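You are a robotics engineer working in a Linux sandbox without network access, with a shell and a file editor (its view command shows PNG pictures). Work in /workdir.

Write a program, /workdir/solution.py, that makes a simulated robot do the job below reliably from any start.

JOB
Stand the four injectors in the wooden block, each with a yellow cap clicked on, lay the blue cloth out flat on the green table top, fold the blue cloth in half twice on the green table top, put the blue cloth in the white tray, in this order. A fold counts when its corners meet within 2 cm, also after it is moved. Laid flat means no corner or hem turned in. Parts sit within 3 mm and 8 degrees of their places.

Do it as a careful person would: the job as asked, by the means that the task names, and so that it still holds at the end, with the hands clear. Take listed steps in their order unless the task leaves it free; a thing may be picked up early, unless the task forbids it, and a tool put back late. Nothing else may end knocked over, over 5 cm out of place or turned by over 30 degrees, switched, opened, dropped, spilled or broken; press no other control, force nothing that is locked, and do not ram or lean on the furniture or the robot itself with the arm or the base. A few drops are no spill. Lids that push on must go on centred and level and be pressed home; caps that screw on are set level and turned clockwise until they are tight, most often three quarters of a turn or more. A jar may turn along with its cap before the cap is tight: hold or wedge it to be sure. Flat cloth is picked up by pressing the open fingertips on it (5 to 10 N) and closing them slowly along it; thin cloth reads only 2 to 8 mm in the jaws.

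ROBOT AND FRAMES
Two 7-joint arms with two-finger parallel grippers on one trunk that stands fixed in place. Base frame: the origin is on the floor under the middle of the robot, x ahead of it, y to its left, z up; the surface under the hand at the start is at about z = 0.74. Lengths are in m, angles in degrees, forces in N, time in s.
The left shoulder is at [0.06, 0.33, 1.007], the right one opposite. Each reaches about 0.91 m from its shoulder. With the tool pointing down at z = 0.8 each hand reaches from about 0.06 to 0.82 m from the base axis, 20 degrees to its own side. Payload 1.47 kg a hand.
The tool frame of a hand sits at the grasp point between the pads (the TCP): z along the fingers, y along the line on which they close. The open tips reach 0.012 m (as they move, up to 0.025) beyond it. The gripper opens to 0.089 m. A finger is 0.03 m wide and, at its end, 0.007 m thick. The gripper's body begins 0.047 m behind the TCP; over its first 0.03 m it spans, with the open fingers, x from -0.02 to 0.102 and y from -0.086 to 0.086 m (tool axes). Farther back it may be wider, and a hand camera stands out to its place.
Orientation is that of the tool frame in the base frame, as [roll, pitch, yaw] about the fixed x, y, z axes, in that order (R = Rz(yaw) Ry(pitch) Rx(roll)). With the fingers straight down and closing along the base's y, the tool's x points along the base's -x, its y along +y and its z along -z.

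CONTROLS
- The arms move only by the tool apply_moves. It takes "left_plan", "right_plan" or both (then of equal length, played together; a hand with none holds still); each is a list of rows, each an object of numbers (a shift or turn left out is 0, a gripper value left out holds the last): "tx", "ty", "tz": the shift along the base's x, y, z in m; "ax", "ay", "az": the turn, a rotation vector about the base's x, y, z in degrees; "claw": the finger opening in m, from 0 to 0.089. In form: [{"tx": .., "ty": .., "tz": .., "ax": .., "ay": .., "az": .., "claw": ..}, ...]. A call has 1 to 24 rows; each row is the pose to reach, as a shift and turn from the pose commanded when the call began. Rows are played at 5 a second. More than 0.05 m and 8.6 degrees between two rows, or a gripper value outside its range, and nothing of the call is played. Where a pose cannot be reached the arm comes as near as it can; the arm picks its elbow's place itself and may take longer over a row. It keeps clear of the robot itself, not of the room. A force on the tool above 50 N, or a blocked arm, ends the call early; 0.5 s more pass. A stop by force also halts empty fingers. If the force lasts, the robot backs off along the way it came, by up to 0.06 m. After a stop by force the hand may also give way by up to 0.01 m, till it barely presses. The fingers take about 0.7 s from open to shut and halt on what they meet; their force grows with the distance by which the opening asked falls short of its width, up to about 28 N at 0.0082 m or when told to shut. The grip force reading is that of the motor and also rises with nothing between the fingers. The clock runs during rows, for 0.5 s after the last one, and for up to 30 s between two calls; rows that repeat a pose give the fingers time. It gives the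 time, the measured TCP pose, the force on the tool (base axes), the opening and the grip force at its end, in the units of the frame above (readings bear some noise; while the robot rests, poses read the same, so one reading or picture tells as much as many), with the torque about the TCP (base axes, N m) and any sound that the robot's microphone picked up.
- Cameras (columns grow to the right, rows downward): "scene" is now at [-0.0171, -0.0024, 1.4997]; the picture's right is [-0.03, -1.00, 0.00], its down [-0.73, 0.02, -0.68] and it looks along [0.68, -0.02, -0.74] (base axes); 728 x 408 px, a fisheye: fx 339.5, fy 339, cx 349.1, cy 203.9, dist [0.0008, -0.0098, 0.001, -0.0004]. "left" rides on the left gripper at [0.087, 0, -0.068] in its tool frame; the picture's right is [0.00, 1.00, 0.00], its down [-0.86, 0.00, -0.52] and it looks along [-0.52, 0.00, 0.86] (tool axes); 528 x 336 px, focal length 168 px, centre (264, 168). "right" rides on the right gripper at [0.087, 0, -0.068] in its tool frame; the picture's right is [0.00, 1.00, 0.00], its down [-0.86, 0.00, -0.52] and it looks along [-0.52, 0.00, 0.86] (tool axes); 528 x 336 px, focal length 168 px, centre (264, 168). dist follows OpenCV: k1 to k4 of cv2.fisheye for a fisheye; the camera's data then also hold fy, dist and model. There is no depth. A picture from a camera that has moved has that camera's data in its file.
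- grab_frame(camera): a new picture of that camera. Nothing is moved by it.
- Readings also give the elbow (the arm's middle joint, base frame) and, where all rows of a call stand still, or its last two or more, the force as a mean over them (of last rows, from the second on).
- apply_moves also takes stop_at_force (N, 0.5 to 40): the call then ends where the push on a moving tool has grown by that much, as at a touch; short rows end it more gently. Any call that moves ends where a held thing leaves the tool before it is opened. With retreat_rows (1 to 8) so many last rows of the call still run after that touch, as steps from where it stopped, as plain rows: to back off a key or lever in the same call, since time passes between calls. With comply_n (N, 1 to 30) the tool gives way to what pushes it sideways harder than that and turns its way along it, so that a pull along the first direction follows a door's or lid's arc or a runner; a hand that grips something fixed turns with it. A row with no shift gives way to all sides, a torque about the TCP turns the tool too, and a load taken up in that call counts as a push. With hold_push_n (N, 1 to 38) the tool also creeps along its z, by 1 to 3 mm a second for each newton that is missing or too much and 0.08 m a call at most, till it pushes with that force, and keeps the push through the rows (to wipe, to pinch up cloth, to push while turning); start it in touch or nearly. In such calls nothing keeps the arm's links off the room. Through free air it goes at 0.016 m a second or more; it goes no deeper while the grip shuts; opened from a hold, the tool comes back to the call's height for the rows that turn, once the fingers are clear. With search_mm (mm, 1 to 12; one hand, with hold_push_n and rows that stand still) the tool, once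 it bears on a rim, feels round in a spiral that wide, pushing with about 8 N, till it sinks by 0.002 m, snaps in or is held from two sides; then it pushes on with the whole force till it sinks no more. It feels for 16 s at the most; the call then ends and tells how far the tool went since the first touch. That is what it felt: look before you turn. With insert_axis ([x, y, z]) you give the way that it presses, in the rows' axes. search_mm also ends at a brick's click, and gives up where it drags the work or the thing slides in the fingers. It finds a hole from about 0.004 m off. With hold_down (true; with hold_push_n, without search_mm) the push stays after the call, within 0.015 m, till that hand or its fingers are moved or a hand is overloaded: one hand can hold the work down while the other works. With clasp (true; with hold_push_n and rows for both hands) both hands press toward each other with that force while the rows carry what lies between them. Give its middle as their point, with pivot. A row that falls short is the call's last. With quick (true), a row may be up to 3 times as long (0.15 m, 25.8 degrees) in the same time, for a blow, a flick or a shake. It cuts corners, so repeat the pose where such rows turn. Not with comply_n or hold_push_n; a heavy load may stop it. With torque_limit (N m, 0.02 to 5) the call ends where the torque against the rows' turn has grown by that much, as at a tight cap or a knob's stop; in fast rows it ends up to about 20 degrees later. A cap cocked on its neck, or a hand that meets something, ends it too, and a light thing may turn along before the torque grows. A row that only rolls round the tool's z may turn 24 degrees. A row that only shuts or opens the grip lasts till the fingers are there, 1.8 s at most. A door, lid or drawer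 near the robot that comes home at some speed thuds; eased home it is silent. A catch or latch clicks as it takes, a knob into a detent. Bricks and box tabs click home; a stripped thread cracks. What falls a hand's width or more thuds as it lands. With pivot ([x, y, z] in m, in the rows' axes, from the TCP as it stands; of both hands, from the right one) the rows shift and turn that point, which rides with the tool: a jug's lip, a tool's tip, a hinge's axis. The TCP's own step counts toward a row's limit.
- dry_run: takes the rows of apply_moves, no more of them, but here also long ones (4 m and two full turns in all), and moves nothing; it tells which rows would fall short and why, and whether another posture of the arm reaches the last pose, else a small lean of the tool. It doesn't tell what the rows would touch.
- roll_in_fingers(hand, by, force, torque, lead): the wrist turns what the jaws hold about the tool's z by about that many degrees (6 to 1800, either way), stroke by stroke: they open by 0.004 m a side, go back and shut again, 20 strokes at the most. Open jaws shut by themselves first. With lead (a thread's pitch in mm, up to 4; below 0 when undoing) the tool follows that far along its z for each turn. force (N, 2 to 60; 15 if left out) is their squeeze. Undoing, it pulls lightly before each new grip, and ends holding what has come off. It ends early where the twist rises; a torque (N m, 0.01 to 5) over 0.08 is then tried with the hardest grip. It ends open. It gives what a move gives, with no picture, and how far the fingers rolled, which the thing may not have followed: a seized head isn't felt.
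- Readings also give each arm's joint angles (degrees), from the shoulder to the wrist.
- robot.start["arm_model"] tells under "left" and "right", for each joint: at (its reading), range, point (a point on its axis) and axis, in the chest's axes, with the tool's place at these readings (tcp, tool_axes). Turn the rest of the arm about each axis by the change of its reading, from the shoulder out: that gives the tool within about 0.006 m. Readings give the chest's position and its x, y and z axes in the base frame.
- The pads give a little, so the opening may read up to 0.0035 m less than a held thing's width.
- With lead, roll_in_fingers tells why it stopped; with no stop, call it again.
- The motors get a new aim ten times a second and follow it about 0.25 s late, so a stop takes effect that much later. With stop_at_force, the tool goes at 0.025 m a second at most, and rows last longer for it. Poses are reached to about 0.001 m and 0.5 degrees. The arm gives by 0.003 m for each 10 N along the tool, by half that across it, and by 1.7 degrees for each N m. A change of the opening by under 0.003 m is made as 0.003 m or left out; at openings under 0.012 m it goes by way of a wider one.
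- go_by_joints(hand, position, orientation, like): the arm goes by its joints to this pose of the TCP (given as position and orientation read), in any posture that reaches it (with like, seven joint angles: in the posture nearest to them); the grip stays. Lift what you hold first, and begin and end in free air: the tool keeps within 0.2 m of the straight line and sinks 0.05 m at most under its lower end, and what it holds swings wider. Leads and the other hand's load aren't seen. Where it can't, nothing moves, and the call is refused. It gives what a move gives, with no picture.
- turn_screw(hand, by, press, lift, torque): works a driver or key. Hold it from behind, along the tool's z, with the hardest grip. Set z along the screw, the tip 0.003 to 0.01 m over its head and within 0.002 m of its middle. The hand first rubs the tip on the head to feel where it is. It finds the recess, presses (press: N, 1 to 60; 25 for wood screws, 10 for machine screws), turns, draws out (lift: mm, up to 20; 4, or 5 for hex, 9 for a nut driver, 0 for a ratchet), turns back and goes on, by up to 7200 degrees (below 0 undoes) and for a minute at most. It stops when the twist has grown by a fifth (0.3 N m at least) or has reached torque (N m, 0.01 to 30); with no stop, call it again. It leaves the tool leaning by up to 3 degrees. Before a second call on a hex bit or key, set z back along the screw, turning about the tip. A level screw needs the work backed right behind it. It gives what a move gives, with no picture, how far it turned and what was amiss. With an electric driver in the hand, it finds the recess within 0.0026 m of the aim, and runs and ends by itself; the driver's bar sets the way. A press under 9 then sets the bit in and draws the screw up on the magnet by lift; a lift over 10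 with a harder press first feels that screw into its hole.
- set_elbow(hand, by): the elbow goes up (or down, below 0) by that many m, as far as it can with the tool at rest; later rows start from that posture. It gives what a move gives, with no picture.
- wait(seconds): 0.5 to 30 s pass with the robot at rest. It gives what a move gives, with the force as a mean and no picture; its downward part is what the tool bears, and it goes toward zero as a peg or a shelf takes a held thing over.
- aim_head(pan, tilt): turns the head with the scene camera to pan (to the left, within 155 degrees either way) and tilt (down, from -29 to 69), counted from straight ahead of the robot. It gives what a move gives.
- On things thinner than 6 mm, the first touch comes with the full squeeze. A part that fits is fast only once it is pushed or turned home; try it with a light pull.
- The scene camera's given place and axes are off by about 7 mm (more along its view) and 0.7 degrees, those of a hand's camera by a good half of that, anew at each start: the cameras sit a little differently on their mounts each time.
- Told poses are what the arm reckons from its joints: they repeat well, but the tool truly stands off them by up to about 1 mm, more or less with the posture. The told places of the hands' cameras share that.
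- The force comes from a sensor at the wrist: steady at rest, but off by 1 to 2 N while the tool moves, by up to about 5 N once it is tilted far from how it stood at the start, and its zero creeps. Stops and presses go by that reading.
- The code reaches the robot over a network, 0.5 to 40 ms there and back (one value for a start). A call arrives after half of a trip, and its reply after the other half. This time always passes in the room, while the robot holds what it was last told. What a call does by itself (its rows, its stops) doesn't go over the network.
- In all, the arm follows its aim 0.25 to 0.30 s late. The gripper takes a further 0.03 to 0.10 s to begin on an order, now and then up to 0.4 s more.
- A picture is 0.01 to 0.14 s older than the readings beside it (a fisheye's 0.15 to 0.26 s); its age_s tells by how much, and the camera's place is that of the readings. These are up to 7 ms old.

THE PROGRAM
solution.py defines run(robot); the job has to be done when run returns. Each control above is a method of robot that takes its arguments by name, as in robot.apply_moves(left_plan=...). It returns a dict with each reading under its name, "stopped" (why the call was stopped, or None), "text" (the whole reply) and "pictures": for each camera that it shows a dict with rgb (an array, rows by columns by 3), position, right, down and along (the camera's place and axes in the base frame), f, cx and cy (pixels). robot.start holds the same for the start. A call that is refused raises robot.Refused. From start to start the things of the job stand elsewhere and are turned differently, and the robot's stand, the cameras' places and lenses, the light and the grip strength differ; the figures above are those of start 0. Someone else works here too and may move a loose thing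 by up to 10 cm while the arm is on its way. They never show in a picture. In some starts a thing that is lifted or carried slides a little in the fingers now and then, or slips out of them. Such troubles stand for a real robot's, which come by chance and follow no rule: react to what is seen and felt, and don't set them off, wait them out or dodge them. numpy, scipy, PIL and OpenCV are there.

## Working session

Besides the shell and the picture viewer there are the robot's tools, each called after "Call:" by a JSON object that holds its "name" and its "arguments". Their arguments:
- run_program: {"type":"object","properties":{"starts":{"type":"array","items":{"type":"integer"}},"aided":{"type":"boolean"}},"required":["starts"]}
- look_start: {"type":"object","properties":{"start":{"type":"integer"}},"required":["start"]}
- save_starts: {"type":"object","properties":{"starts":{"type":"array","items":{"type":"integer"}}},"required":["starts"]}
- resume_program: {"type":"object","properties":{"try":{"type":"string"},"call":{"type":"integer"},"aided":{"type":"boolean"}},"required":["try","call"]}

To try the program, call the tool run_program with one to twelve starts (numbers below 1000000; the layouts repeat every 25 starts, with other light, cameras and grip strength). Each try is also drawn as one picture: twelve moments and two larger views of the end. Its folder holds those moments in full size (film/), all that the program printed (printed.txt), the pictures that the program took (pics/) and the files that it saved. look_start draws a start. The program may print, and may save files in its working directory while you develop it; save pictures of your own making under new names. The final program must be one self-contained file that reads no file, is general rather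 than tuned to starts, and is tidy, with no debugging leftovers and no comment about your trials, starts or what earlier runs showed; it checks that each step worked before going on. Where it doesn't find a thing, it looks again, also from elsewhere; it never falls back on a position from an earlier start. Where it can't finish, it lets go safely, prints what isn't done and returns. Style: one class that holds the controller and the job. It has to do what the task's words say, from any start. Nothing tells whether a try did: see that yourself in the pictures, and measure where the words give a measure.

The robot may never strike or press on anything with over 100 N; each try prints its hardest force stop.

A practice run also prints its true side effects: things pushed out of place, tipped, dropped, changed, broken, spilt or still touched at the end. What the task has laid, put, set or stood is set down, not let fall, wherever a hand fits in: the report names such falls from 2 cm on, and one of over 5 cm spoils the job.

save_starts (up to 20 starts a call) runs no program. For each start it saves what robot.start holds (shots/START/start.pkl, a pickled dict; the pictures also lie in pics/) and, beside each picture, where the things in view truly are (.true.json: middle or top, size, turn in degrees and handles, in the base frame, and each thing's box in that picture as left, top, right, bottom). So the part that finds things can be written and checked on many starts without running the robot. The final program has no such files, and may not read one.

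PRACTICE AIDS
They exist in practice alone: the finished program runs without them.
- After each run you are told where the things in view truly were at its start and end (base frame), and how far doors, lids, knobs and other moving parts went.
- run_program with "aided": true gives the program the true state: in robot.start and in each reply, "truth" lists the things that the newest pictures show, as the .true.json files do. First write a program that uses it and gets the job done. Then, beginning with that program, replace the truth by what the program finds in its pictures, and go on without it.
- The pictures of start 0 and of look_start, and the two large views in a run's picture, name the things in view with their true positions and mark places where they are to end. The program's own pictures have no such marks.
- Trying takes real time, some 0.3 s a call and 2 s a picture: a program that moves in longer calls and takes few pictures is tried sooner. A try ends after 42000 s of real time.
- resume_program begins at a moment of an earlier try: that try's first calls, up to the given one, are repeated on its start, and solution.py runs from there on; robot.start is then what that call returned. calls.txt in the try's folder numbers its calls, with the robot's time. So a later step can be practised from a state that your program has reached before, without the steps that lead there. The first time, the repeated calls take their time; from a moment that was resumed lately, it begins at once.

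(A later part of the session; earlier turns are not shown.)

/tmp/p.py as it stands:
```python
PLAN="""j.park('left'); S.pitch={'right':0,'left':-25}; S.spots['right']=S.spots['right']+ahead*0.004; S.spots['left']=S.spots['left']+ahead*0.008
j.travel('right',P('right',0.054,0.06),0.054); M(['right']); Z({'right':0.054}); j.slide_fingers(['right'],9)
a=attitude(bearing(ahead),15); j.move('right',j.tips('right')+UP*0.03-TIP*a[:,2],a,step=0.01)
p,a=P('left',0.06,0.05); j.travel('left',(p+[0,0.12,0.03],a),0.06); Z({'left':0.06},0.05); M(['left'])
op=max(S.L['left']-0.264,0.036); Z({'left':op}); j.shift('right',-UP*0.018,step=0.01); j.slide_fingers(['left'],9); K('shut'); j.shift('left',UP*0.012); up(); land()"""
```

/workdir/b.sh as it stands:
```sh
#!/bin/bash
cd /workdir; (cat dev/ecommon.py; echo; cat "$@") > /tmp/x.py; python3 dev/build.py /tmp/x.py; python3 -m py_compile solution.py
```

View /workdir/pics/m.png

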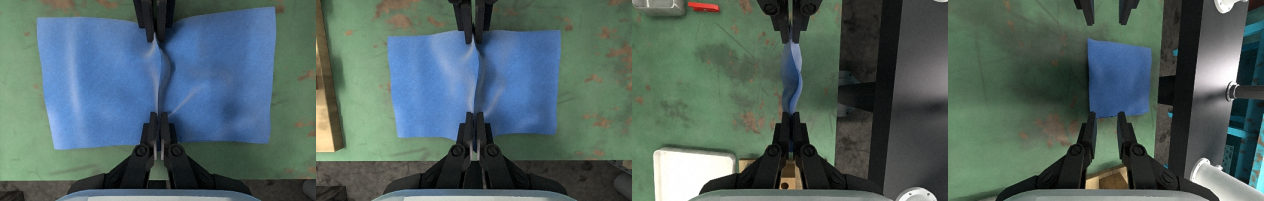

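```bash
cd /workdir && ls dev | head -100 && wc -l dev/[01]*.py && cat dev/15_folding.py
```

```text
00_head.py
02_pictures.py
03_shapes.py
04_finding.py
05_planning.py
06_cloth.py
10_motion.py
11_looking.py
12_handling.py
13_injectors.py
14_cloth.py
15_folding.py
an1.py
base0.py
build.py
built.py
caps.py
dbg.py
e1.py
e10.py
e11.py
e12.py
e13.py
e14.py
e15.py
e16.py
e17.py
e18.py
e19.py
e2.py
e20.py
e21.py
e22.py
e23.py
e24.py
e25.py
e26.py
e27.py
e28.py
e29.py
e3.py
e30.py
e31.py
e32.py
e33.py
e34.py
e35.py
e36.py
e37.py
e38.py
e39.py
e4.py
e40.py
e41.py
e42.py
e43.py
e44.py
e45.py
e46.py
e47.py
e48.py
e49.py
e5.py
e50.py
e51.py
e52.py
e53.py
e54.py
e55.py
e56.py
e6.py
e7.py
e8.py
e9.py
ecommon.py
ed.py
fake.py
g.py
keep_06_ctx18.txt
keep_15_ctx18.txt
keep_15_ctx19.txt
keep_15_ctx20a.txt
mont.py
off.py
old14.txt
old14b.txt
old14c.txt
old15.txt
old15b.txt
old15c.txt
old15d.txt
old15e.txt
old15f.txt
old15z.txt
old_15_folding.txt
old_folding17.txt
old_folding18a.txt
r6.py
r7.py
show.py
   103 dev/00_head.py
   119 dev/02_pictures.py
   100 dev/03_shapes.py
   348 dev/04_finding.py
   131 dev/05_planning.py
   109 dev/06_cloth.py
   228 dev/10_motion.py
   167 dev/11_looking.py
   166 dev/12_handling.py
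   237 dev/13_injectors.py
   313 dev/14_cloth.py
   235 dev/15_folding.py
  2256 total

    # ------------------------------------------------------------------ folding the cloth

    def first_fold(self, cloth):
        """Lift the cloth by the middles of two sides and draw it down doubled, with the crease ahead."""
        end = self.spot + [0.015, 0, 0]
        left, right = (edge_of(cloth, 1) + edge_of(cloth, -1)) / 2
        along = unit(right - left)
        self.facing, headings = dict.fromkeys(HANDS, 0), dict.fromkeys(HANDS, -90)
        if self.pinch({"left": (left + along * 0.018, bearing(along)), "right": (right - along * 0.018, bearing(along))}):
            half = apart(*map(self.tips, HANDS)) / 2
            self.lift(HANDS, UP * 0.08)
            brink = -inside_by(self.scene.edges, end)
            path = [(brink - 0.03, 0.19), (brink - 0.03, 0.1), (-0.1, 0.065), (-0.04, 0.025), (0, 0.011)]
            if self.carry({hand: [end + [x, SIDE[hand] * half, z] for x, z in path] for hand in HANDS}, headings, 0.025, -22):
                self.let_go(*HANDS, opening=0.022)
        self.release()

    def measure_strip(self, spot, across):
        """Look at the doubled cloth from close above a spot; give its middle and its length along the line through that spot."""
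        view, line = self.view("left"), np.linspace(0.07, 0.19, 240)[:, None] * across
        starts = at(spot, self.scene.table + 0.003) + np.linspace(-0.02, 0.02, 9)[:, None, None] * np.cross(across, UP)
        left, right = (0.07 + 0.12 * (sample(view.maps["cloth"], project(view, starts + line * side)) > 0.5).mean() for side in (1, -1))
        return spot + across * (left - right) / 2, left + right

    def straddle(self, spot, across, opening, above=0.0):
        """Bring the left fingertips to both sides of a spot, just above the cloth or higher; tell whether they got there."""
        place, axes = self.pinch_pose("left", spot + across * 0.0007, bearing(across) - 90, opening, [0])[1]
        return self.move("left", place + UP * above, axes, claw=opening, step=0.012)

    def gather(self, spot, across, opening, goal, ahead=0.0):
        """Push up a ridge at a spot or ahead of it, lift it a little if the fingers shut, and go back up above the spot."""
        station = spot + np.cross(across, UP) * ahead
        if self.straddle(station, across, opening, 0.06) and self.straddle(station, across, opening):
            self.slide_fingers(["left"], 9, goal)
            if goal:
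                self.straddle(station, across, goal + 0.006, 0.006)
            else:
                self.shift("left", UP * 0.036, step=0.01)
                self.grip("left", 0.03)
                self.straddle(station, across, 0.05, 0.076)
        self.straddle(spot, across, OPEN, 0.064)

    def take_middle(self, spot, across):
        """Gather the middle of the doubled cloth into a loop taller than the pads, and grip its neck.

        A low ridge is made first and pinched sharp at its far end, so that even a limp cloth rises evenly.
        """
        place, axes = self.pinch_pose("left", spot, bearing(across) - 90, OPEN, [0])[1]
        if not self.travel("left", (place + UP * 0.06, axes), OPEN):
            return False
        for ridge in (0.04, 0.028), (0.054, 0.0, 0.07):
            spot = self.measure_strip(spot, across)[0]
            self.gather(spot, across, *ridge)
        for step in range(7):
            spot, length = self.measure_strip(spot, across)
            opening = min(length - 0.205, OPEN)
            if length > 0.302:
                self.gather(spot, across, min(length - 0.242, OPEN), 0.038)
                continue
            if opening < 0.04 or not self.straddle(spot, across, opening):
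                break
            self.slide_fingers(["left"], 9)
            self.shift("left", UP * 0.04, step=0.01)
            middle, rest = self.measure_strip(self.tips("left"), across)
            uneven = max(2 * apart(middle, self.tips("left")), rest - 0.208)
            if DEBUG: print('  #%d loop' % self.n, step, 'op %.1f w %.1f asym %.1f rest %.0f' % (opening * 1000, self.width("left") * 1000, 2000 * (middle - self.tips("left")) @ across, rest * 1000))
            if 0.003 < self.width("left") < 0.0095 and uneven < 0.008 + 0.002 * step:
                return True
            self.shift("left", -UP * 0.035, step=0.01)
            self.slide_fingers(["left"], 9, opening)
            self.straddle(spot, across, OPEN, 0.006)
            self.straddle(spot, across, OPEN, 0.06)
        return False

    def lay_aslant(self):
        """Draw the cloth that hangs from the left hand down aslant over the table's edge, which combs out its corners."""
        start = self.spot - [inside_by(self.scene.edges, self.spot) + 0.012, 0, 0]
        shape = (0, 0.145, 0), (0, 0.109, 0), (0.068, 0.083, 22), (0.106, 0.058, 36), (0.144, 0.022, 45), (0.174, 0.01, 45), (0.25, 0.009, 45)
        paths = [[self.leaning("left", start + [0, side, z] + heading(45) * ahead, trailing(-45, -roll), TIP, 40) for ahead, z, roll in shape]
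                 for side in (-0.14, -0.16, -0.12, -0.18, -0.1, -0.2)]
        self.follow({"left": min(paths, key=lambda path: max(self.awkwardness("left", [path[0], path[-1]], 0.0), 1.5))}, step=0.022)

    def second_fold(self, cloth):
        """Lift the doubled cloth by its middle and lay it down doubled again."""
        corners, ends = edge_of(cloth, -1), edge_of(cloth, 1)
        self.park("right")
        if self.take_middle(0.57 * corners.mean(axis=0) + 0.43 * ends.mean(axis=0), unit(corners[0] - corners[1] + ends[0] - ends[1])):
            self.lift(["left"], UP * 0.11)
            if self.has_cloth("left"):
                self.lay_aslant()
        self.release()

    def fold_twice(self, cloth):
        """Fold the flat cloth and measure it after each fold; give the cloth as it then lies."""
        self.first_fold(cloth)
        cloth = self.see_cloth()
        if DEBUG: print('  mis1 %.4f' % misfold(cloth, (CLOTH / 2, CLOTH)))
        if misfold(cloth, (CLOTH / 2, CLOTH)) < 0.02:
            self.second_fold(cloth)
            cloth = self.see_cloth()
            if DEBUG: print('  mis2 %.4f' % misfold(cloth, (CLOTH / 2, CLOTH / 2)))
        if is_folded(cloth, 0.026) and not is_flush(cloth):
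            self.park("right")
            self.even_corners(cloth)
            self.park("left")
            cloth = self.see_cloth()
            if DEBUG: print('  mis2 %.4f' % misfold(cloth, (CLOTH / 2, CLOTH / 2)))
        return cloth

    # ------------------------------------------------------------------ the tray

    def see_tray(self, cloth):
        """Look at the tray and at the cloth anew with the left hand's camera."""
        tray = self.scene.boxes["tray"]
        targets = tray.top + lattice((-0.14, 0, 0.14), (-0.14, 0, 0.14), [0])
        views = [self.watch("left", tray.top + [-0.15, side, 0.3], targets, attitude(0, -30)) for side in (0.05, -0.1)]
        self.follow_box(views, "tray", 0.12)
        return self.scene.boxes["tray"], self.see_cloth("left", (find_cloth(views, self.scene) or cloth).middle)

    def way_into_tray(self):
        """The points that lead over the tray's right rim, none farther out than need be, and the pitch that reaches the last."""
        tray = self.scene.boxes["tray"]
        points = [at(tray.top, self.scene.table) + tray.turn @ [-0.021, y, z] for y, z in ((-0.19, 0.04), (-0.13, 0.05), (-0.03, 0.05), (0.02, 0.016))]
        shoulder = self.chest + self.models["left"].point[0]
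        reach = max(apart(points[-1], shoulder), 0.72)
        points = [point - heading(self.azimuth("left", point)) * max(apart(point, shoulder) - reach, 0) for point in points]
        for pitch in range(0, -40, -3):
            axes = attitude(tray.yaw, pitch)
            if within_reach(self.posture("left", points[-1] - TIP * axes[:, 2], axes), 45):
                break
        return points, pitch

    def draw_in(self, crease, outward):
        """Pinch up all layers beside the crease, draw the cloth over the tray's rim and spread it out inside."""
        tray, opening, (points, pitch) = self.scene.boxes["tray"], 0.068, self.way_into_tray()
        spot = crease + outward * (0.004 - opening / 2) + np.cross(UP, outward) * 0.011
        if self.pinch({"left": (spot, bearing(outward) - 90, range(pitch, -45, -6))}, opening, tries=1, widths=(0.0035, 0.02), still=-outward):
            axes = spin(UP * np.radians(tray.yaw + 90 - bearing(outward))) @ self.axes("left")
            ahead = [point for point in points[:-1] if (point - spot) @ tray.turn[:, 1] > 0.03] + points[-1:]
            self.follow({"left": [self.position("left") + outward * 0.025 + UP * 0.005,
                                  *(self.leaning("left", point, axes, TIP, 30) for point in ahead)]}, step=0.018)
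            if self.has_cloth("left") and apart(self.tips("left"), points[-1]) < 0.02:
                self.slide_fingers(["left"], 6, opening + 0.006, -tray.turn[:, 1])
            self.let_go("left", opening=max(self.width("left"), 0.03))

    def even_corners(self, cloth):
        """Handling draws the top layer back: pin the lower layers at their rim with one fingertip, and push it there with the other."""
        outward, options = crease_of(cloth)[1], []
        ahead, opening = np.cross(outward, UP), 0.035
        for inset in (0.017, 0.027, 0.037):
            start = min(cloth.corners, key=lambda corner: corner @ (outward + ahead)) + ahead * inset + outward * 0.05
            spot = start + outward * (0.006 + opening / 2 - extent(cloth, start, -outward))
            cost, pose = self.pinch_pose("left", spot, bearing(ahead), opening)
            options.append((cost + 50 * inset, pose))
        cost, (place, axes) = min(options, key=lambda option: option[0])
        rolled = spin(ahead * np.radians(6)) @ axes
        above = place + TIP * (axes - rolled)[:, 2] + UP * 0.012
        if cost < 5 and self.come_down({"left": (above, rolled)}, opening):
            for rise in (0.0, 0.045):
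                self.bear_down(["left"], 6)
                self.slide_fingers(["left"], 6, 0.022, -outward)
                self.move("left", at(self.position("left"), above[2]), step=0.01)
                self.move("left", above + UP * rise, claw=opening, step=0.01)
                if DEBUG: self.cl('nudge', 'left')

    def put_in_tray(self, cloth):
        """Bring the folded cloth into the tray, taking it anew where it slips; tell whether it lies there folded."""
        self.park("right")
        evened = False
        for _ in range(9):
            tray, cloth = self.see_tray(cloth)
            crease, outward = crease_of(cloth)
            spare = (tray.half - np.abs((cloth.outline - tray.top) @ tray.turn))[:, :2].min(axis=1)
            over = (tray.half - np.abs((crease - tray.top) @ tray.turn))[:2].min()
            if DEBUG: print('  tray spare %.3f %.3f over %.3f mis %.4f' % (spare.min(), spare.max(), over, misfold(cloth, (CLOTH / 2, CLOTH / 2))), tray.top, tray.yaw)
            inside = spare.min() > (-0.003 if evened else 0.003)
            if not is_folded(cloth, 0.03 if inside else 0.045):
                return False
            if inside and evened:
                return is_folded(cloth, 0.021) and is_flush(cloth)
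            evened = inside
            if inside:
                self.even_corners(cloth)
            elif -0.025 < over < 0.075:
                start, (first, *_, last) = crease - outward * 0.125, self.way_into_tray()[0]
                self.drag({"left": (start, start + unit(at(first - last, 0)) * (0.05 + over))})
            else:
                self.draw_in(crease, outward)
        return False

    def put_away_cloth(self):
        """Spread, fold and put away the cloth, beginning anew where a fold comes out askew."""
        self.scene.heaps = []
        self.park("left")
        self.choose_spot()
        folded = False
        for _ in range(10):
            self.steps_done = 1
            cloth = self.spread_cloth(folded)
            self.steps_done = 2
            cloth = self.fold_twice(cloth)
            if is_folded(cloth, 0.0135) and is_flush(cloth, 0.0015):
                self.steps_done = 3
                if self.put_in_tray(cloth):
                    return
                self.park("left")
            folded = cloth.share < 0.7
        raise Trouble("the blue cloth does not stay folded with its corners together")

    # ------------------------------------------------------------------ the job

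    def withdraw(self):
        """Set down what a hand still holds, put back what was slid aside, and take both hands clear."""
        for hand in HANDS:
            if 0.0008 < self.width(hand) < 0.027:
                self.move(hand, at(self.position(hand), self.scene.table + 0.03), step=0.005, stop_at_force=4)
                self.let_go(hand, opening=0.036)
        self.slide_back()
        self.part_arms()

    def do(self):
        try:
            self.set_up()
            self.stand_injectors()
            self.put_away_cloth()
            print("Done: " + "; ".join(STEPS) + ".")
        except Exception as trouble:
            if DEBUG: import traceback; print(traceback.format_exc())
            print(f"Stopped, as {trouble}. Not done: " + "; ".join(STEPS[self.steps_done:]) + ".")
        self.withdraw()


def run(robot):
    Job(robot).do()
```

```bash
cd /workdir && cat dev/e56.py && cat /tmp/planx.txt && cat w.sh && cat dev/e51.py
```

```text
FROM=eval(open('/workdir/q.txt').read())
class E(Dbg):
    def measure_strip(self, hand, spot, across):
        view, line = self.view(hand), np.linspace(0.07, 0.19, 240)[:, None] * across
        starts = at(spot, self.scene.table + 0.003) + np.linspace(-0.008, 0.008, 5)[:, None, None] * np.cross(across, UP)
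        left, right = (0.07 + 0.12 * (sample(view.maps["cloth"], project(view, starts + line * side)) > 0.5).mean() for side in (1, -1))
        return spot + across * (left - right) / 2, left + right
def run(robot):
  try:
    j=E(robot); j.load('%s_start%d/st%d'%(FROM[START][0],START,FROM[START][1])); j.scene.views=[]
    across=unit(at(j.axes('left')[:,1]*np.sign(j.axes('left')[1,1]),0)); ahead=np.cross(across,UP); u=j.outline@ahead; m=at(j.tips('left'),.74)
    far=float(np.interp(j.spot[0],(0.39,0.6),(26,8)))
    S=Record(spots={'left':m+ahead*(u.min()+0.027-m@ahead),'right':m+ahead*(u.max()-0.024-m@ahead)},pitch={'right':far,'left':far-40},L={},order=None)
    def K(tag,pic=True):
        if pic: j.pic('left')
        t=j.true('blue cloth'); k=np.array(t[0]['own_corners']); ref=at(j.tips('left'),.74)
        if S.order is None: o=np.argsort(-k[:,1]); S.order=[*sorted(o[:2],key=lambda i:-k[i,2]),*sorted(o[2:],key=lambda i:k[i,2])]
        print('> %-5s'%(tag),*['(%d,%d,%d)'%tuple(((p-ref)*1000).round()) for p in k[S.order]],'w%.1f %.1f'%(j.width('left')*1000,j.width('right')*1000),'R',((j.tips('right')-j.tips('left'))*1000).round(),'top%.0f'%(t[0]['top_z']*1000-740))
    def M(hands=HANDS[::-1]):
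        for h in hands:
            off=ahead*SIDE[h]*0.015; p,S.L[h]=j.measure_strip(h,S.spots[h]+off,across); print('> M',h,'%.1f L%.0f'%((p-off-S.spots[h])@across*1000,S.L[h]*1000)); S.spots[h]=p-off
        K('meas',False)
    def P(h,op,above):
        p,a=j.pinch_pose(h,S.spots[h]+across*0.0007,bearing(across)-90,op,[S.pitch[h]])[1]; return p+UP*above,a
    def Z(ops,above=0.0):
        if not j.follow({h:[P(h,op,above)] for h,op in ops.items()},step=0.012,claws=ops): print('> Z short',*[((j.position(h)-P(h,op,above)[0])*1000).round() for h,op in ops.items()])
    B=lambda op:dict.fromkeys(HANDS,op)
    def come(op): print('> come',j.come_down({h:P(h,op,0.05) for h in HANDS},op))
    def pair(points,step=0.022):
        poses={h:[] for h in HANDS}
        for p,turn,roll in points:
            for h in HANDS:
                a=trailing(turn,roll,-S.pitch[h]); poses[h].append((p-heading(turn)*SIDE[h]*S.half-TIP*a[:,2],a))
        if not j.follow(poses,step=step): print('> pair short',*[((j.position(h)-poses[h][-1][0])*1000).round() for h in HANDS])
    def up():
        j.follow({h:[j.position(h)+UP*0.03] for h in HANDS},step=0.01); K('up'); S.half=apart(*map(j.tips,HANDS))/2
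    def land(roll=-22):
        mid=(j.tips('left')+j.tips('right'))/2; end=j.spot+[0.005,0,0]; brink=-inside_by(j.scene.edges,end)
        pair([(at(mid,0.74+0.175),bearing(ahead),0),(at(mid,0.74+0.175),-90,0)]); K('hang'); j.pic('scene')
        pair([(end+[x,0,z],-90,r) for x,z,r in ((brink-0.03,0.175,roll),(brink-0.03,0.09,roll),(-0.1,0.06,roll),(-0.04,0.025,roll),(0,0.011,roll))])
        j.pic('scene'); j.let_go(*HANDS,opening=0.024); j.pic('left'); k=np.array(j.true('blue cloth')[0]['own_corners'])[S.order]
        print('> land S%.0f'%(spread(k)*1000),*['(%d,%d,%d)'%tuple(np.round((p-at(k[0],.74))*1000)) for p in k],'top%.0f'%(j.true('blue cloth')[0]['top_z']*1000-740))
    exec(PLAN,dict(globals(),**locals()))
  except Exception:
    import traceback; print('>',traceback.format_exc())
j.park('left'); S.pitch={'right':0,'left':-25}; S.spots['right']=S.spots['right']+ahead*0.004; S.spots['left']=S.spots['left']+ahead*0.008
j.travel('right',P('right',0.054,0.06),0.054); M(['right']); Z({'right':0.054}); j.slide_fingers(['right'],9)
a=attitude(bearing(ahead),15); j.move('right',j.tips('right')+UP*0.03-TIP*a[:,2],a,step=0.01)
p,a=P('left',0.06,0.05); j.travel('left',(p+[0,0.12,0.03],a),0.06); Z({'left':0.06},0.05); M(['left'])
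op=max(S.L['left']-0.264,0.036); Z({'left':op}); j.shift('right',-UP*0.018,step=0.01); j.slide_fingers(['left'],9); K('shut'); j.shift('left',UP*0.012); up(); land()
#!/bin/bash
cd /workdir; printf 'PLAN="""%s"""\n' "$1" > /tmp/p.py; ./b.sh dev/e56.py /tmp/p.py
def K(j,tag,pic=True):
    if pic: j.pic('left')
    t=j.true('blue cloth')
    if t:
        k=np.array(t[0]['own_corners']); tip=j.tips('left')
        if not hasattr(j,'order'): o=np.argsort(-k[:,1]); j.order=[*sorted(o[:2],key=lambda i:-k[i,2]),*sorted(o[2:],key=lambda i:k[i,2])]
        k=k[j.order]; ref=at(tip,.74)
        print('>#%d %-4s'%(j.n,tag),*['(%d,%d,%d)'%tuple(((p-ref)*1000).round()) for p in k],'w%.1f'%(j.width('left')*1000),t[0]['top_z'])
class E(Dbg):
    def measure_strip(s,*a):
        r=Dbg.measure_strip(s,*a); K(s,'L%.0f'%(r[1]*1000),False); return r
def run(robot):
    j=E(robot); j.limit=700; j.until=T0+2900
    try:
        j.set_up()
        j.scene.things=[make_thing('injector',h+UP*0.005,UP,(n,i)) for n in ('block','rack') for i,h in enumerate(holes_of(j.scene.boxes[n]))]
        j.scene.heaps=[]; j.park('left'); j.choose_spot()
        c=j.fold_twice(j.spread_cloth(False))
        if is_folded(c,0.02): print('> tray',j.put_in_tray(c))
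        j.withdraw(); print('DONE',j.n)
    except Exception:
        import traceback; print('>',traceback.format_exc())
```

```bash
cd /workdir && cat dev/14_cloth.py dev/06_cloth.py
```

```text
    # ------------------------------------------------------------------ handling the cloth

    def choose_spot(self):
        """The roomiest place near the table's front edge for the cloth to lie flat."""
        scene, board = self.scene, self.scene.boxes["board"]
        grid = level_grid(at(board.top + [0.1, -0.4, 0], scene.table + 0.008), (0.3, 0.4), 0.005)
        views = [self.watch("right", at(board.top + [0.08, side, 0], scene.table + 0.36), grid[20:-20:20, 20:-20:20].reshape(-1, 3), attitude(0, -15))
                 for side in (-0.55, -0.4)]
        taken = ndimage.binary_dilation(evidence(views, "gaudy", grid)[0] > 0.45) & (inside_by(scene.edges, grid) > 0.02)
        taken |= np.min([box_distance(box, grid) for box in scene.boxes.values()], axis=0) < 0.003
        room = ndimage.distance_transform_cdt(~taken, metric="chessboard") * 0.005 - CLOTH / 2
        brink = np.abs(inside_by(scene.edges, grid) - CLOTH / 2 - 0.022)
        score = np.minimum(room, 0.04) - 2 * brink - 0.05 * np.abs(grid[..., 1] - board.top[1] + 0.35)
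        self.taken = grid[taken]
        self.spot = at(grid[np.unravel_index(np.argmax(score), score.shape)], scene.table)
        if DEBUG: print('spot', self.spot - board.top, room.flat[np.argmax(score)])

    def see_cloth(self, hand="right", near=None):
        """Look at the cloth from above, and from other places if it is not all in view."""
        near, cloth = self.spot if near is None else near, None
        for shift in ((0, 0), (0, -0.25), (0.15, 0), (0, 0.15)):
            middle = at(near + at(shift, 0) if cloth is None else cloth.middle, self.scene.table)
            targets = middle + lattice((-0.17, 0, 0.17), (-0.22, 0, 0.22), [0])
            back = min(0.7 - middle[0], 0)
            views = [self.watch(hand, middle + [back, side, 0.37], targets, attitude(0, -15)) for side in (0.06, -0.06)]
            cloth = find_cloth(views, self.scene)
            if cloth is not None and cloth.whole and apart(cloth.middle, middle) < 0.2:
                break
        if cloth is None:
            raise Trouble("the blue cloth is not to be seen on the table")
        cloth.views = views
        return cloth

    def awkwardness(self, hand, poses, opening):
        """The arm's worst strain at some poses, and much more where the hand lacks room there."""
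        points = placed(gripper_points(opening), poses)
        fingers = gripper_points(opening)[:, 2] > -0.02
        points[:, fingers, 2] = np.maximum(points[:, fingers, 2], self.scene.table + 0.009)
        gap = clearance(obstacles(self.scene), points).min()
        return max(0.9, *(strain(self.posture(hand, *pose)) for pose in poses)) + 500 * max(0.01 - gap, 0)

    def pinch_pose(self, hand, spot, yaw, opening, pitches=range(-32, 25, 8)):
        """How awkward it is to have both open fingertips just above the table at a spot, and the best pose for it."""
        options = []
        for pitch in pitches:
            axes = attitude(yaw, pitch)
            place = at(spot, self.scene.table + 0.009 + 0.012 * abs(axes[2, 0])) - axes[:, 2] * tip_reach(opening)
            options.append((self.awkwardness(hand, [(place, axes), (place + UP * 0.07, axes)], opening) + abs(pitch) / 40, (place, axes)))
        return min(options, key=lambda option: option[0])

    def part_arms(self):
        """Take both hands out to their sides, whichever of them is in the other's way."""
        for hand in ("right", "left", "right"):
            self.park(hand)

    def come_down(self, poses, opening):
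        """Bring the hands to poses just above the cloth, from their own sides if they meet closely; tell whether they got there."""
        if not all(within_reach(self.posture(hand, *pose), 25) for hand, pose in poses.items()):
            return False
        spare = max(0.16 - np.ptp([place[1] for place, _ in poses.values()]), 0) / 2 * (len(poses) - 1)
        middle = np.mean([place for place, _ in poses.values()], axis=0)
        above = {hand: self.leaning(hand, place + [0, SIDE[hand] * spare, 0.07] + (place - middle) * 3 * spare, axes) for hand, (place, axes) in poses.items()}
        order = sorted(poses, key=lambda hand: apart(self.position(hand), self.spot))
        for hands in (order, order[::-1]):
            if all(self.travel(hand, above[hand], opening) for hand in hands):
                self.follow({hand: [(place + UP * 0.04, axes)] * bool(spare) + [(place, axes)] for hand, (place, axes) in poses.items()}, step=0.02)
                if all(np.linalg.norm(self.position(hand) - poses[hand][0]) < 0.012 for hand in poses):
                    return True
            self.part_arms()
        return False

    def bear_down(self, hands, force):
        self.call("apply_moves", **{hand + "_plan": [{}] * 3 for hand in hands}, hold_push_n=force)

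    def slide_fingers(self, hands, force, goal=0.0, still=np.zeros(3)):
        """Press the fingertips down, and close or open them slowly along what they rest on; still points to one that keeps its place."""
        self.bear_down(hands, force)
        for _ in range(4):
            start = min(map(self.width, hands))
            step = np.copysign(0.007, goal - start)
            openings = [width for width in np.arange(start + step, goal - step / 2, step) if width > 0.0125] + [goal] * (2 if goal else 4)
            shifts = [still[:2] * (max(start, 0.008) - max(width, 0.008)) * 0.52 + [0.0002 * (-1) ** index, 0] for index, width in enumerate(openings)]
            rows = [dict(zip(("tx", "ty", "claw"), map(float, (*shift, width)))) for shift, width in zip(shifts, openings)]
            if not self.call("apply_moves", **{hand + "_plan": rows for hand in hands}, hold_push_n=force)["stopped"]:
                break

    def pinch(self, spots, opening=0.046, force=9, tries=3, widths=(0.0018, 0.0095), **options):
        """Press the open fingertips on the cloth and close them along it; spots gives each hand its place and yaw."""
        hands = list(spots)
        for wider, aside in ((0, 0), (0.007, 0.003), (0.014, -0.003))[:tries]:
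            poses = {hand: self.pinch_pose(hand, spot + heading(yaw + 90) * aside, yaw, opening + wider, *pitches)
                     for hand, (spot, yaw, *pitches) in spots.items() if hand in hands}
            if max(cost for cost, _ in poses.values()) > 4 or not self.come_down({hand: poses[hand][1] for hand in hands}, opening + wider):
                return False
            self.slide_fingers(hands, force, **options)
            self.follow({hand: [self.position(hand) + UP * 0.012] for hand in hands}, step=0.01)
            if DEBUG: print('  #%d pinch' % self.n, {hand: ((self.tips(hand) - self.spot).round(3), round(spots[hand][1]), self.width(hand)) for hand in hands})
            hands = [hand for hand in hands if not widths[0] < self.width(hand) < widths[1]]
            if not hands:
                return True
            self.let_go(*hands)
        return False

    def tips(self, hand):
        """Where the shut fingertips are."""
        return self.position(hand) + TIP * self.axes(hand)[:, 2]

    def has_cloth(self, *hands):
        return all(0.0008 < self.width(hand) < 0.02 for hand in hands)

    def pinch_tip(self, hand, tip, inward, goal, depth=0.031):
        """The spot for a ridge along the middle of a tip, with the yaw from which its heading turns best to the goal."""
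        spot, turn = tip + inward * depth, wrap(goal - bearing(inward))
        azimuth = self.azimuth(hand, spot)
        turn += azimuth - self.azimuth(hand, self.spot)
        self.facing[hand] = min((0, 180), key=lambda flip: max(abs(wrap(bearing(inward) + flip - azimuth) + part * turn) for part in (0, 1)))
        return {hand: (spot, bearing(inward) + self.facing[hand])}

    def carry(self, paths, headings, step=0.03, roll=0.0, slant=0.0):
        """Lead the fingertips through their points, the held cloth turned to these headings as far as the wrists allow."""
        poses = {}
        for hand, path in paths.items():
            axes, azimuth = self.axes(hand), self.azimuth(hand, self.position(hand))
            yaw = azimuth + wrap(bearing(axes[:, 0] + np.cross(axes[:, 1], -UP)) - azimuth)
            yaw += wrap(headings[hand] + self.facing[hand] - yaw)
            yaws = [np.clip(yaw, *(self.azimuth(hand, point) + np.array([-155, 155]))) for point in path]
            poses[hand] = [self.leaning(hand, point, trailing(yaw, roll, slant), TIP) for point, yaw in zip(path, yaws)]
        self.follow(poses, step=step)
        return self.has_cloth(*paths)

    def lift(self, hands, by):
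        self.follow({hand: [self.leaning(hand, self.tips(hand) + by, self.axes(hand), TIP)] for hand in hands}, step=0.02)

    def let_go(self, *hands, opening=0.03):
        self.grip(hands, opening)
        backs = {hand: self.position(hand) - self.axes(hand)[:, 2] * 0.045 for hand in hands}
        self.follow({hand: [back, back + UP * 0.05] for hand, back in backs.items()}, step=0.02)

    def release(self):
        """Bring the cloth down well within the table, if a hand still has it, and let go."""
        hands = [hand for hand in HANDS if self.has_cloth(hand)]
        for hand in set(HANDS) - set(hands):
            self.park(hand)
        if hands and max(self.tips(hand)[2] for hand in hands) > self.scene.table + 0.03:
            middle = np.mean([self.tips(hand) for hand in hands], axis=0)
            ways = at(self.spot + [0.03, -0.03, 0], middle[2]) - middle, self.spot + [0.03, -0.03, 0.025] - middle
            self.follow({hand: [self.position(hand) + way for way in ways] for hand in hands}, step=0.03)
        if hands:
            self.let_go(*hands)
        if "left" in hands:
            self.park("left")

    def tighten(self, most):
        """Draw the hands apart until the cloth between them is taut; give half their distance."""
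        way = unit(self.position("left") - self.position("right"))
        self.call("wait", seconds=0.5)
        rest = (self.force("right") - self.force("left")) @ way / 2
        while True:
            half = np.linalg.norm(self.tips("left") - self.tips("right")) / 2
            pull = (self.force("right") - self.force("left")) @ way / 2 - rest
            if DEBUG: print('   taut %.4f %.2f' % (half, pull), self.width("left"), self.width("right"))
            if pull > 0.8 or half > most or not self.has_cloth(*HANDS):
                return half
            if not self.follow({hand: [self.position(hand) + way * SIDE[hand] * 0.003] for hand in HANDS}):
                return half

    def clear_until(self, start, end):
        """The farthest point on the way from start to end that leaves room for the fingers."""
        points = start + np.linspace(0, 1, 41)[:, None] * (end - start)
        room = np.minimum(np.linalg.norm(points[:, None, :2] - self.taken[:, :2], axis=2).min(axis=1) - 0.03, inside_by(self.scene.edges, points) - 0.012)
        blocked = np.flatnonzero(room < min(room[0], 0))
        return points[blocked[0] - 1] if len(blocked) else end

    def stroke_poses(self, hand, start, end, way, lean):
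        """The poses with the shut fingertips just above the ends of a stroke, broadside to a direction and leaning that way."""
        options = []
        for shorter, side, tilt in product((0, 0.02, 0.04, 0.06), (90, -90), (lean, lean - 15, lean - 30)):
            axes = spin(np.cross(UP, [max(way[0], 0), way[1], 0]) * np.radians(tilt)) @ attitude(bearing(way) + side)
            poses = [self.leaning(hand, at(spot, self.scene.table + 0.009), axes, TIP) for spot in (start - way * shorter, end)]
            twist = abs(wrap(bearing(way) + side - self.azimuth(hand, start)))
            options.append((self.awkwardness(hand, poses, 0.0) + 40 * shorter + (lean - tilt) / 40 + twist / 400, poses))
        return min(options, key=lambda option: option[0])[1]

    def sweep(self, paths, force=7):
        """Press the shut fingertips on the cloth at the first poses of their paths, and draw them along the others."""
        if not self.come_down({hand: path[0] for hand, path in paths.items()}, 0.0):
            return
        self.bear_down(paths, force)
        self.follow({hand: [(place + UP * (self.position(hand) - path[0][0]), axes) for place, axes in path[1:]] for hand, path in paths.items()},
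                    step=0.015, hold_push_n=force, stop_at_force=18)
        if DEBUG: print('  #%d drag' % self.n, *[(hand[0], ((paths[hand][0][0] - self.spot)[:2] * 1000).round(), ((self.tips(hand) - self.spot) * 1000).round(), self.force(hand).round()) for hand in paths], self.state["stopped"] or '')
        self.lift(paths, UP * 0.07)

    def drag(self, strokes):
        """Draw the cloth along in straight strokes; strokes gives each hand its start and end."""
        middle, paths = np.mean([start for start, _ in strokes.values()], axis=0), {}
        for hand, (start, end) in strokes.items():
            way, lean = (start - middle, 12) if len(strokes) > 1 else (end - start, 0)
            paths[hand] = self.stroke_poses(hand, start, self.clear_until(start, end), unit(at(way, 0)), lean)
        self.sweep(paths)

    def rim_spot(self, cloth, way):
        """A place on the table just within the cloth's rim, as far out in a direction as there is one."""
        outline = cloth.outline[inside_by(self.scene.edges, cloth.outline) > 0]
        offsets = outline - cloth.middle
        rim = outline[np.argmax(offsets @ way - 0.3 * np.abs(offsets @ np.cross(UP, way)))]
        return rim + inward_from(cloth, rim) * 0.02

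    def fetch(self, cloth):
        """Drag the cloth by its rim across its spot, or lift it there from the tray or the board."""
        if min(box_distance(box, cloth.middle) for box in self.scene.boxes.values()) > 0.04:
            way = unit(at(self.spot + [0.04, 0, 0] - cloth.middle, 0))
            self.drag({"right": (self.rim_spot(cloth, heading(bearing(way) + 20)), self.spot + [0.04, 0, 0] + way * 0.09)})
            return
        self.park("right")
        spot = min((cloth.middle, *(cloth.middle + cloth.corners) / 2), key=lambda spot: self.pinch_pose("left", spot, 0, 0.046)[0])
        self.facing["left"] = 0
        if self.pinch({"left": (spot, 0)}, widths=(0.0015, 0.02)):
            self.carry({"left": [spot + [-0.03, -0.03, 0.3], self.spot + [0.15, 0, 0.3], self.spot + [0, -0.1, 0.02]]}, {"left": 0})

    def pull_out(self, cloth, direction, other=None):
        """Draw two places of the cloth's rim, opposite ones if no other is named, toward where they belong when it lies flat."""
        ways = dict(zip(HANDS, (heading(direction), heading(direction + 180 if other is None else other))))
        self.drag({hand: (self.rim_spot(cloth, way), self.spot + way * (CLOTH / 2 - 0.012) / np.abs(way).max()) for hand, way in ways.items()})

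    def take_edge(self, cloth, edge):
        """Pinch the two corners at the ends of an edge."""
        spots = {}
        for hand, tip in zip(HANDS, edge):
            spots.update(self.pinch_tip(hand, tip, inward_from(cloth, tip), -SIDE[hand] * 135))
        return self.pinch(spots)

    def carry_edge(self, middles, half, turn=0.0):
        """Lead the middle of the edge that the hands hold through these points, turned so far from lying across."""
        return self.carry({hand: [middle + heading(turn + 90) * SIDE[hand] * half for middle in middles] for hand in HANDS},
                          {hand: turn - SIDE[hand] * 135 for hand in HANDS})

    def lay_flat(self):
        """Let the cloth hang from two corners in front of the table, and draw it on over the edge, which combs it out."""
        left, right = map(self.tips, HANDS)
        half, turn = min(apart(left, right) / 2 - 0.005, 0.118), wrap(bearing(left - right) - 90)
        middle, brink = at((left + right) / 2, self.spot[2]), self.spot - [inside_by(self.scene.edges, self.spot), 0, 0]
        self.lift(HANDS, UP * 0.04)
        for part in (0.0, 0.33, 0.67, 1.0):
            if not self.carry_edge([middle + (self.spot - middle) * part + UP * (0.15 + 0.18 * part)], half, turn * (1 - part)):
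                return False
        half = self.tighten(0.15)
        path = [(-0.035, 0.33), (-0.035, 0.14), (0.04, 0.07), (0.14, 0.03), (0.25, 0.012)]
        return self.carry_edge([brink + [x, 0, z] for x, z in path] + [self.spot + [0.135, 0, 0.005]], half)

    def shake_out(self, cloth):
        """Let the cloth hang from one corner, so that its folds fall open, and draw it on to the table again."""
        tip = min(cloth.corners, key=lambda corner: corner[0] + corner[1])
        if self.pinch(self.pinch_tip("right", tip, inward_from(cloth, tip), 90), 0.04, 5):
            path = [(0, -0.08, 0.2), (0, 0.08, 0.46), (0, 0.08, 0.4), (0.02, -0.05, 0.15), (0.03, -0.2, 0.02)]
            self.carry({"right": [self.spot + point for point in path]}, {"right": 90})

    def turn_cloth(self, cloth, way):
        """Turn the cloth on the table by a quarter, to the left (1) or to the right (-1)."""
        paths = {}
        for hand in HANDS:
            radius = SIDE[hand] * np.clip(extent(cloth, cloth.middle, heading(90 - 45 * way) * SIDE[hand]) - 0.04, 0.07, 0.15)
            paths[hand] = [self.leaning(hand, at(middle + heading(90 + turn) * radius, self.scene.table + 0.009),
                                        attitude(self.azimuth(hand, self.spot) + turn), TIP)
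                           for middle, turn in zip(np.linspace(cloth.middle, self.spot, 7), np.linspace(-45, 45, 7) * way)]
        self.sweep(paths)

    def wipe_hem(self, cloth):
        """Slide the cloth's near side out over the table's edge and back, which turns out a hem that lies under it."""
        starts = cloth.middle + (edge_of(cloth, -1) - cloth.middle) * [0.55, 0.7, 0]
        self.drag({hand: (start, start - [0.1, 0, 0]) for hand, start in zip(HANDS, starts)})
        self.release()
        self.pull_out(self.see_cloth(), 45, -45)

    def spread_cloth(self, folded):
        """Pull the cloth out, comb it over the table's edge, wipe out its hems and square it up, until it lies flat at its spot."""
        squares, pulls, combs, wipes, diagonal, way, combed = 0, 0, 0, 0, 0, 0, np.nan
        targets = self.spot + np.array([heading(angle) for angle in (-135, -45, 45, 135)]) * CLOTH / np.sqrt(2)
        for step in range(100):
            cloth = self.see_cloth()
            misses, edge = np.linalg.norm(cloth.corners - targets, axis=1), best_edge(cloth, combed)
            ready = edge and (pulls >= 4 or cloth.share > 0.7) and edge.cost < 2.2 + 0.1 * pulls ** 2
            if DEBUG: print('  flat %.4f' % unflatness(cloth), (misses * 1000).round(), edge and (round(edge.cost, 1), round(edge.turn)))
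            if unflatness(cloth) < min(0.0055 + 0.001 * squares + 0.0005 * combs, 0.0105) and misses.max() < 0.025:
                return cloth
            if apart(cloth.middle, self.spot) > 0.14:
                self.fetch(cloth)
            elif folded or pulls > 8:
                self.shake_out(cloth)
                folded, pulls, combed = False, 0, np.nan
            elif cloth.share > (0.8 if squares < 2 else 0.92) and misses.max() < 0.08 and squares < 4:
                diagonal = 1 - diagonal if squares else np.argmax(misses[:2] + misses[2:])
                self.pull_out(cloth, 45 + 90 * diagonal)
                squares += 1
            elif combs and not pulls and wipes < 4 and cloth.share > 0.8 and unflatness(cloth) < 0.05:
                way = way or np.sign(np.argmax(np.linalg.norm(cloth.corners - cloth.frame, axis=1)) - 1.5)
                self.turn_cloth(cloth, way)
                self.release()
                self.wipe_hem(self.see_cloth())
                squares, wipes, combed = 1, wipes + 1, combed + 90 * way
            elif ready and abs(edge.turn) > 105:
                self.turn_cloth(cloth, -np.sign(edge.turn))
                pulls, combed = pulls + 1, combed - 90 * np.sign(edge.turn)
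            elif ready and self.take_edge(cloth, edge.ends):
                self.lay_flat()
                squares, pulls, combs, wipes, way, combed = 0, 0, combs + 1, 0, 0, 0
            else:
                self.release()
                self.pull_out(cloth, (25, 160, 70, 115)[step % 4])
                pulls += 1
            self.release()
        raise Trouble("the blue cloth does not come to lie flat")

# ---------------------------------------------------------------------- the cloth's outline

def find_cloth(views, scene):
    """The patch of the table that all views show blue: its points, outline and share of the whole cloth."""
    step = 0.002
    grid = level_grid(at(scene.boxes["board"].top + [0.15, -0.38, 0], scene.table + 0.003), (0.4, 0.56), step)
    shown, count = np.ones(grid.shape[:2]), np.zeros(grid.shape[:2])
    for view in views:
        pixels = project(view, grid)
        seen = sample(view.free, pixels) > 0.99
        shown, count = np.where(seen, np.minimum(shown, sample(view.maps["cloth"], pixels)), shown), count + seen
    mask = (shown > 0.5) & (count > 0) & (inside_by(scene.edges, grid) > -0.015) & (box_distance(scene.boxes["basket"], grid) > 0.03)
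    labels, _ = ndimage.label(ndimage.binary_opening(mask))
    sizes = np.bincount(labels.ravel())[1:]
    if not len(sizes) or sizes.max() * step ** 2 < 0.04 * CLOTH ** 2:
        return None
    mask = ndimage.binary_fill_holes(labels == 1 + np.argmax(sizes))
    columns, rows = max(cv2.findContours(mask.astype(np.uint8), cv2.RETR_EXTERNAL, cv2.CHAIN_APPROX_NONE)[0], key=len)[:, 0].T
    cloth = Record(points=grid[mask], outline=grid[rows, columns], share=mask.sum() * (step / CLOTH) ** 2,
                   whole=count[ndimage.binary_dilation(mask, iterations=2)].min() > 0)
    cloth.middle = cloth.points.mean(axis=0)
    box = cv2.boxPoints(cv2.minAreaRect(cloth.outline[:, :2].astype(np.float32)))
    cloth.frame = np.array(sorted((at(corner, grid[0, 0, 2]) for corner in box), key=lambda corner: bearing(corner - cloth.middle)))
    sides = [unit(b - a) for a, b in zip(cloth.frame, np.roll(cloth.frame, -1, axis=0))]
    cloth.corners = np.array([cloth.outline[np.argmax(cloth.outline @ (before - after))] for before, after in zip(np.roll(sides, 1, axis=0), sides)])
    return cloth


def inward_from(cloth, tip, reach=0.06):
    """The direction from a tip of the outline into the cloth."""
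    return unit(cloth.points[np.linalg.norm(cloth.points - tip, axis=1) < reach].mean(axis=0) - tip)


def edge_of(cloth, way):
    """The two far (1) or near (-1) corners, the left one first."""
    corners = cloth.corners[np.argsort(-way * cloth.corners[:, 0])[:2]]
    return corners[np.argsort(-corners[:, 1])]


def crease_of(cloth):
    """The middle of the folded cloth's far left side, and the direction in which that side faces."""
    outward, middle = heading(wrap(bearing(cloth.frame[1] - cloth.frame[0]) - 65, 90) + 65), cloth.frame.mean(axis=0)
    return middle + outward * extent(cloth, middle, outward), outward


def extent(cloth, start, way):
    """How far the cloth reaches from a place in a direction."""
    offsets = cloth.outline - start
    return (offsets @ way)[np.abs(offsets @ np.cross(UP, way)) < 0.02].max(initial=0)


def sharp_tips(cloth):
    """The tips of the outline, clockwise, each with the angle that the cloth fills around it."""
    outline = cloth.outline[::2]
    distances = np.linalg.norm(outline[:, None, :2] - cloth.points[::3, :2], axis=2)
    area = 3 * cloth.share * CLOTH ** 2 / len(cloth.points)
    angles = np.mean([(distances < reach).sum(axis=1) * area / (np.pi * reach ** 2) * 360 for reach in (0.025, 0.05)], axis=0)
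    near = np.linalg.norm(outline[:, None] - outline, axis=2) < 0.03
    tips = [(outline[index], angles[index]) for index in range(len(outline))
            if angles[index] < 145 and index == np.argmin(np.where(near[index], angles, 360))]
    return sorted(tips, key=lambda tip: -bearing(tip[0] - cloth.middle))


def whole_edges(cloth):
    """Pairs of tips that may be the ends of one side, each with a cost; the left end first, as seen from the cloth."""
    edges = []
    for (left, left_angle), (right, right_angle) in permutations(sharp_tips(cloth), 2):
        outward = np.cross(UP, unit(right - left))
        beyond = ((cloth.points - left) @ outward > 0.01).mean()
        cost = abs(apart(left, right) - CLOTH) / 0.02 + (abs(left_angle - 100) + abs(right_angle - 100)) / 20 + beyond / 0.04
        edges.append(Record(ends=(left, right), turn=bearing(outward), cost=cost))
    return edges


def best_edge(cloth, combed):
    """The likeliest whole side, or None; one that faces the robot counts less, and so does the one last combed from."""
    edges = whole_edges(cloth)
    for edge in edges:
        edge.cost += 1.0 * (abs(edge.turn) > 105) + 2.5 * (abs(wrap(edge.turn - combed)) < 45)
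    return min(edges, key=lambda edge: edge.cost, default=None)


def unflatness(cloth):
    """How far the outline falls short of the whole square: at its corners, in its size, or on average along two sides."""
    sizes = np.linalg.norm(cloth.frame[:2] - cloth.frame[1:3], axis=1)
    missing = sizes.prod() - cloth.share * CLOTH ** 2
    return max(np.linalg.norm(cloth.corners - cloth.frame, axis=1).max(), CLOTH + 0.003 - sizes.min(), missing / (2 * CLOTH))


def misfold(cloth, size):
    """How far the sides of the outline differ from those of a cloth folded to this depth and width."""
    sides = [np.linalg.norm(corners - np.roll(corners, -1, axis=0), axis=1).reshape(2, 2) for corners in (cloth.corners, cloth.frame)]
    return np.abs(np.vstack(sides) - size - 0.003).max()


def is_folded(cloth, within):
    return misfold(cloth, (CLOTH / 2, CLOTH / 2)) < within


def is_flush(cloth, slack=0.0):
    """Whether no layer of the folded cloth sticks out, and the place where its corners meet is a full corner."""
    outward = crease_of(cloth)[1]
    ahead, aside = cloth.outline @ outward, cloth.outline @ np.cross(UP, outward)
    rear = aside[ahead < ahead.min() + 0.07]
    notch = np.hypot(ahead - ahead.min(), aside - rear.max()).min()
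    return max(notch - 0.008, np.ptp(ahead) - CLOTH / 2 - 0.0125, np.ptp(rear) - CLOTH / 2 - 0.015) < slack
```

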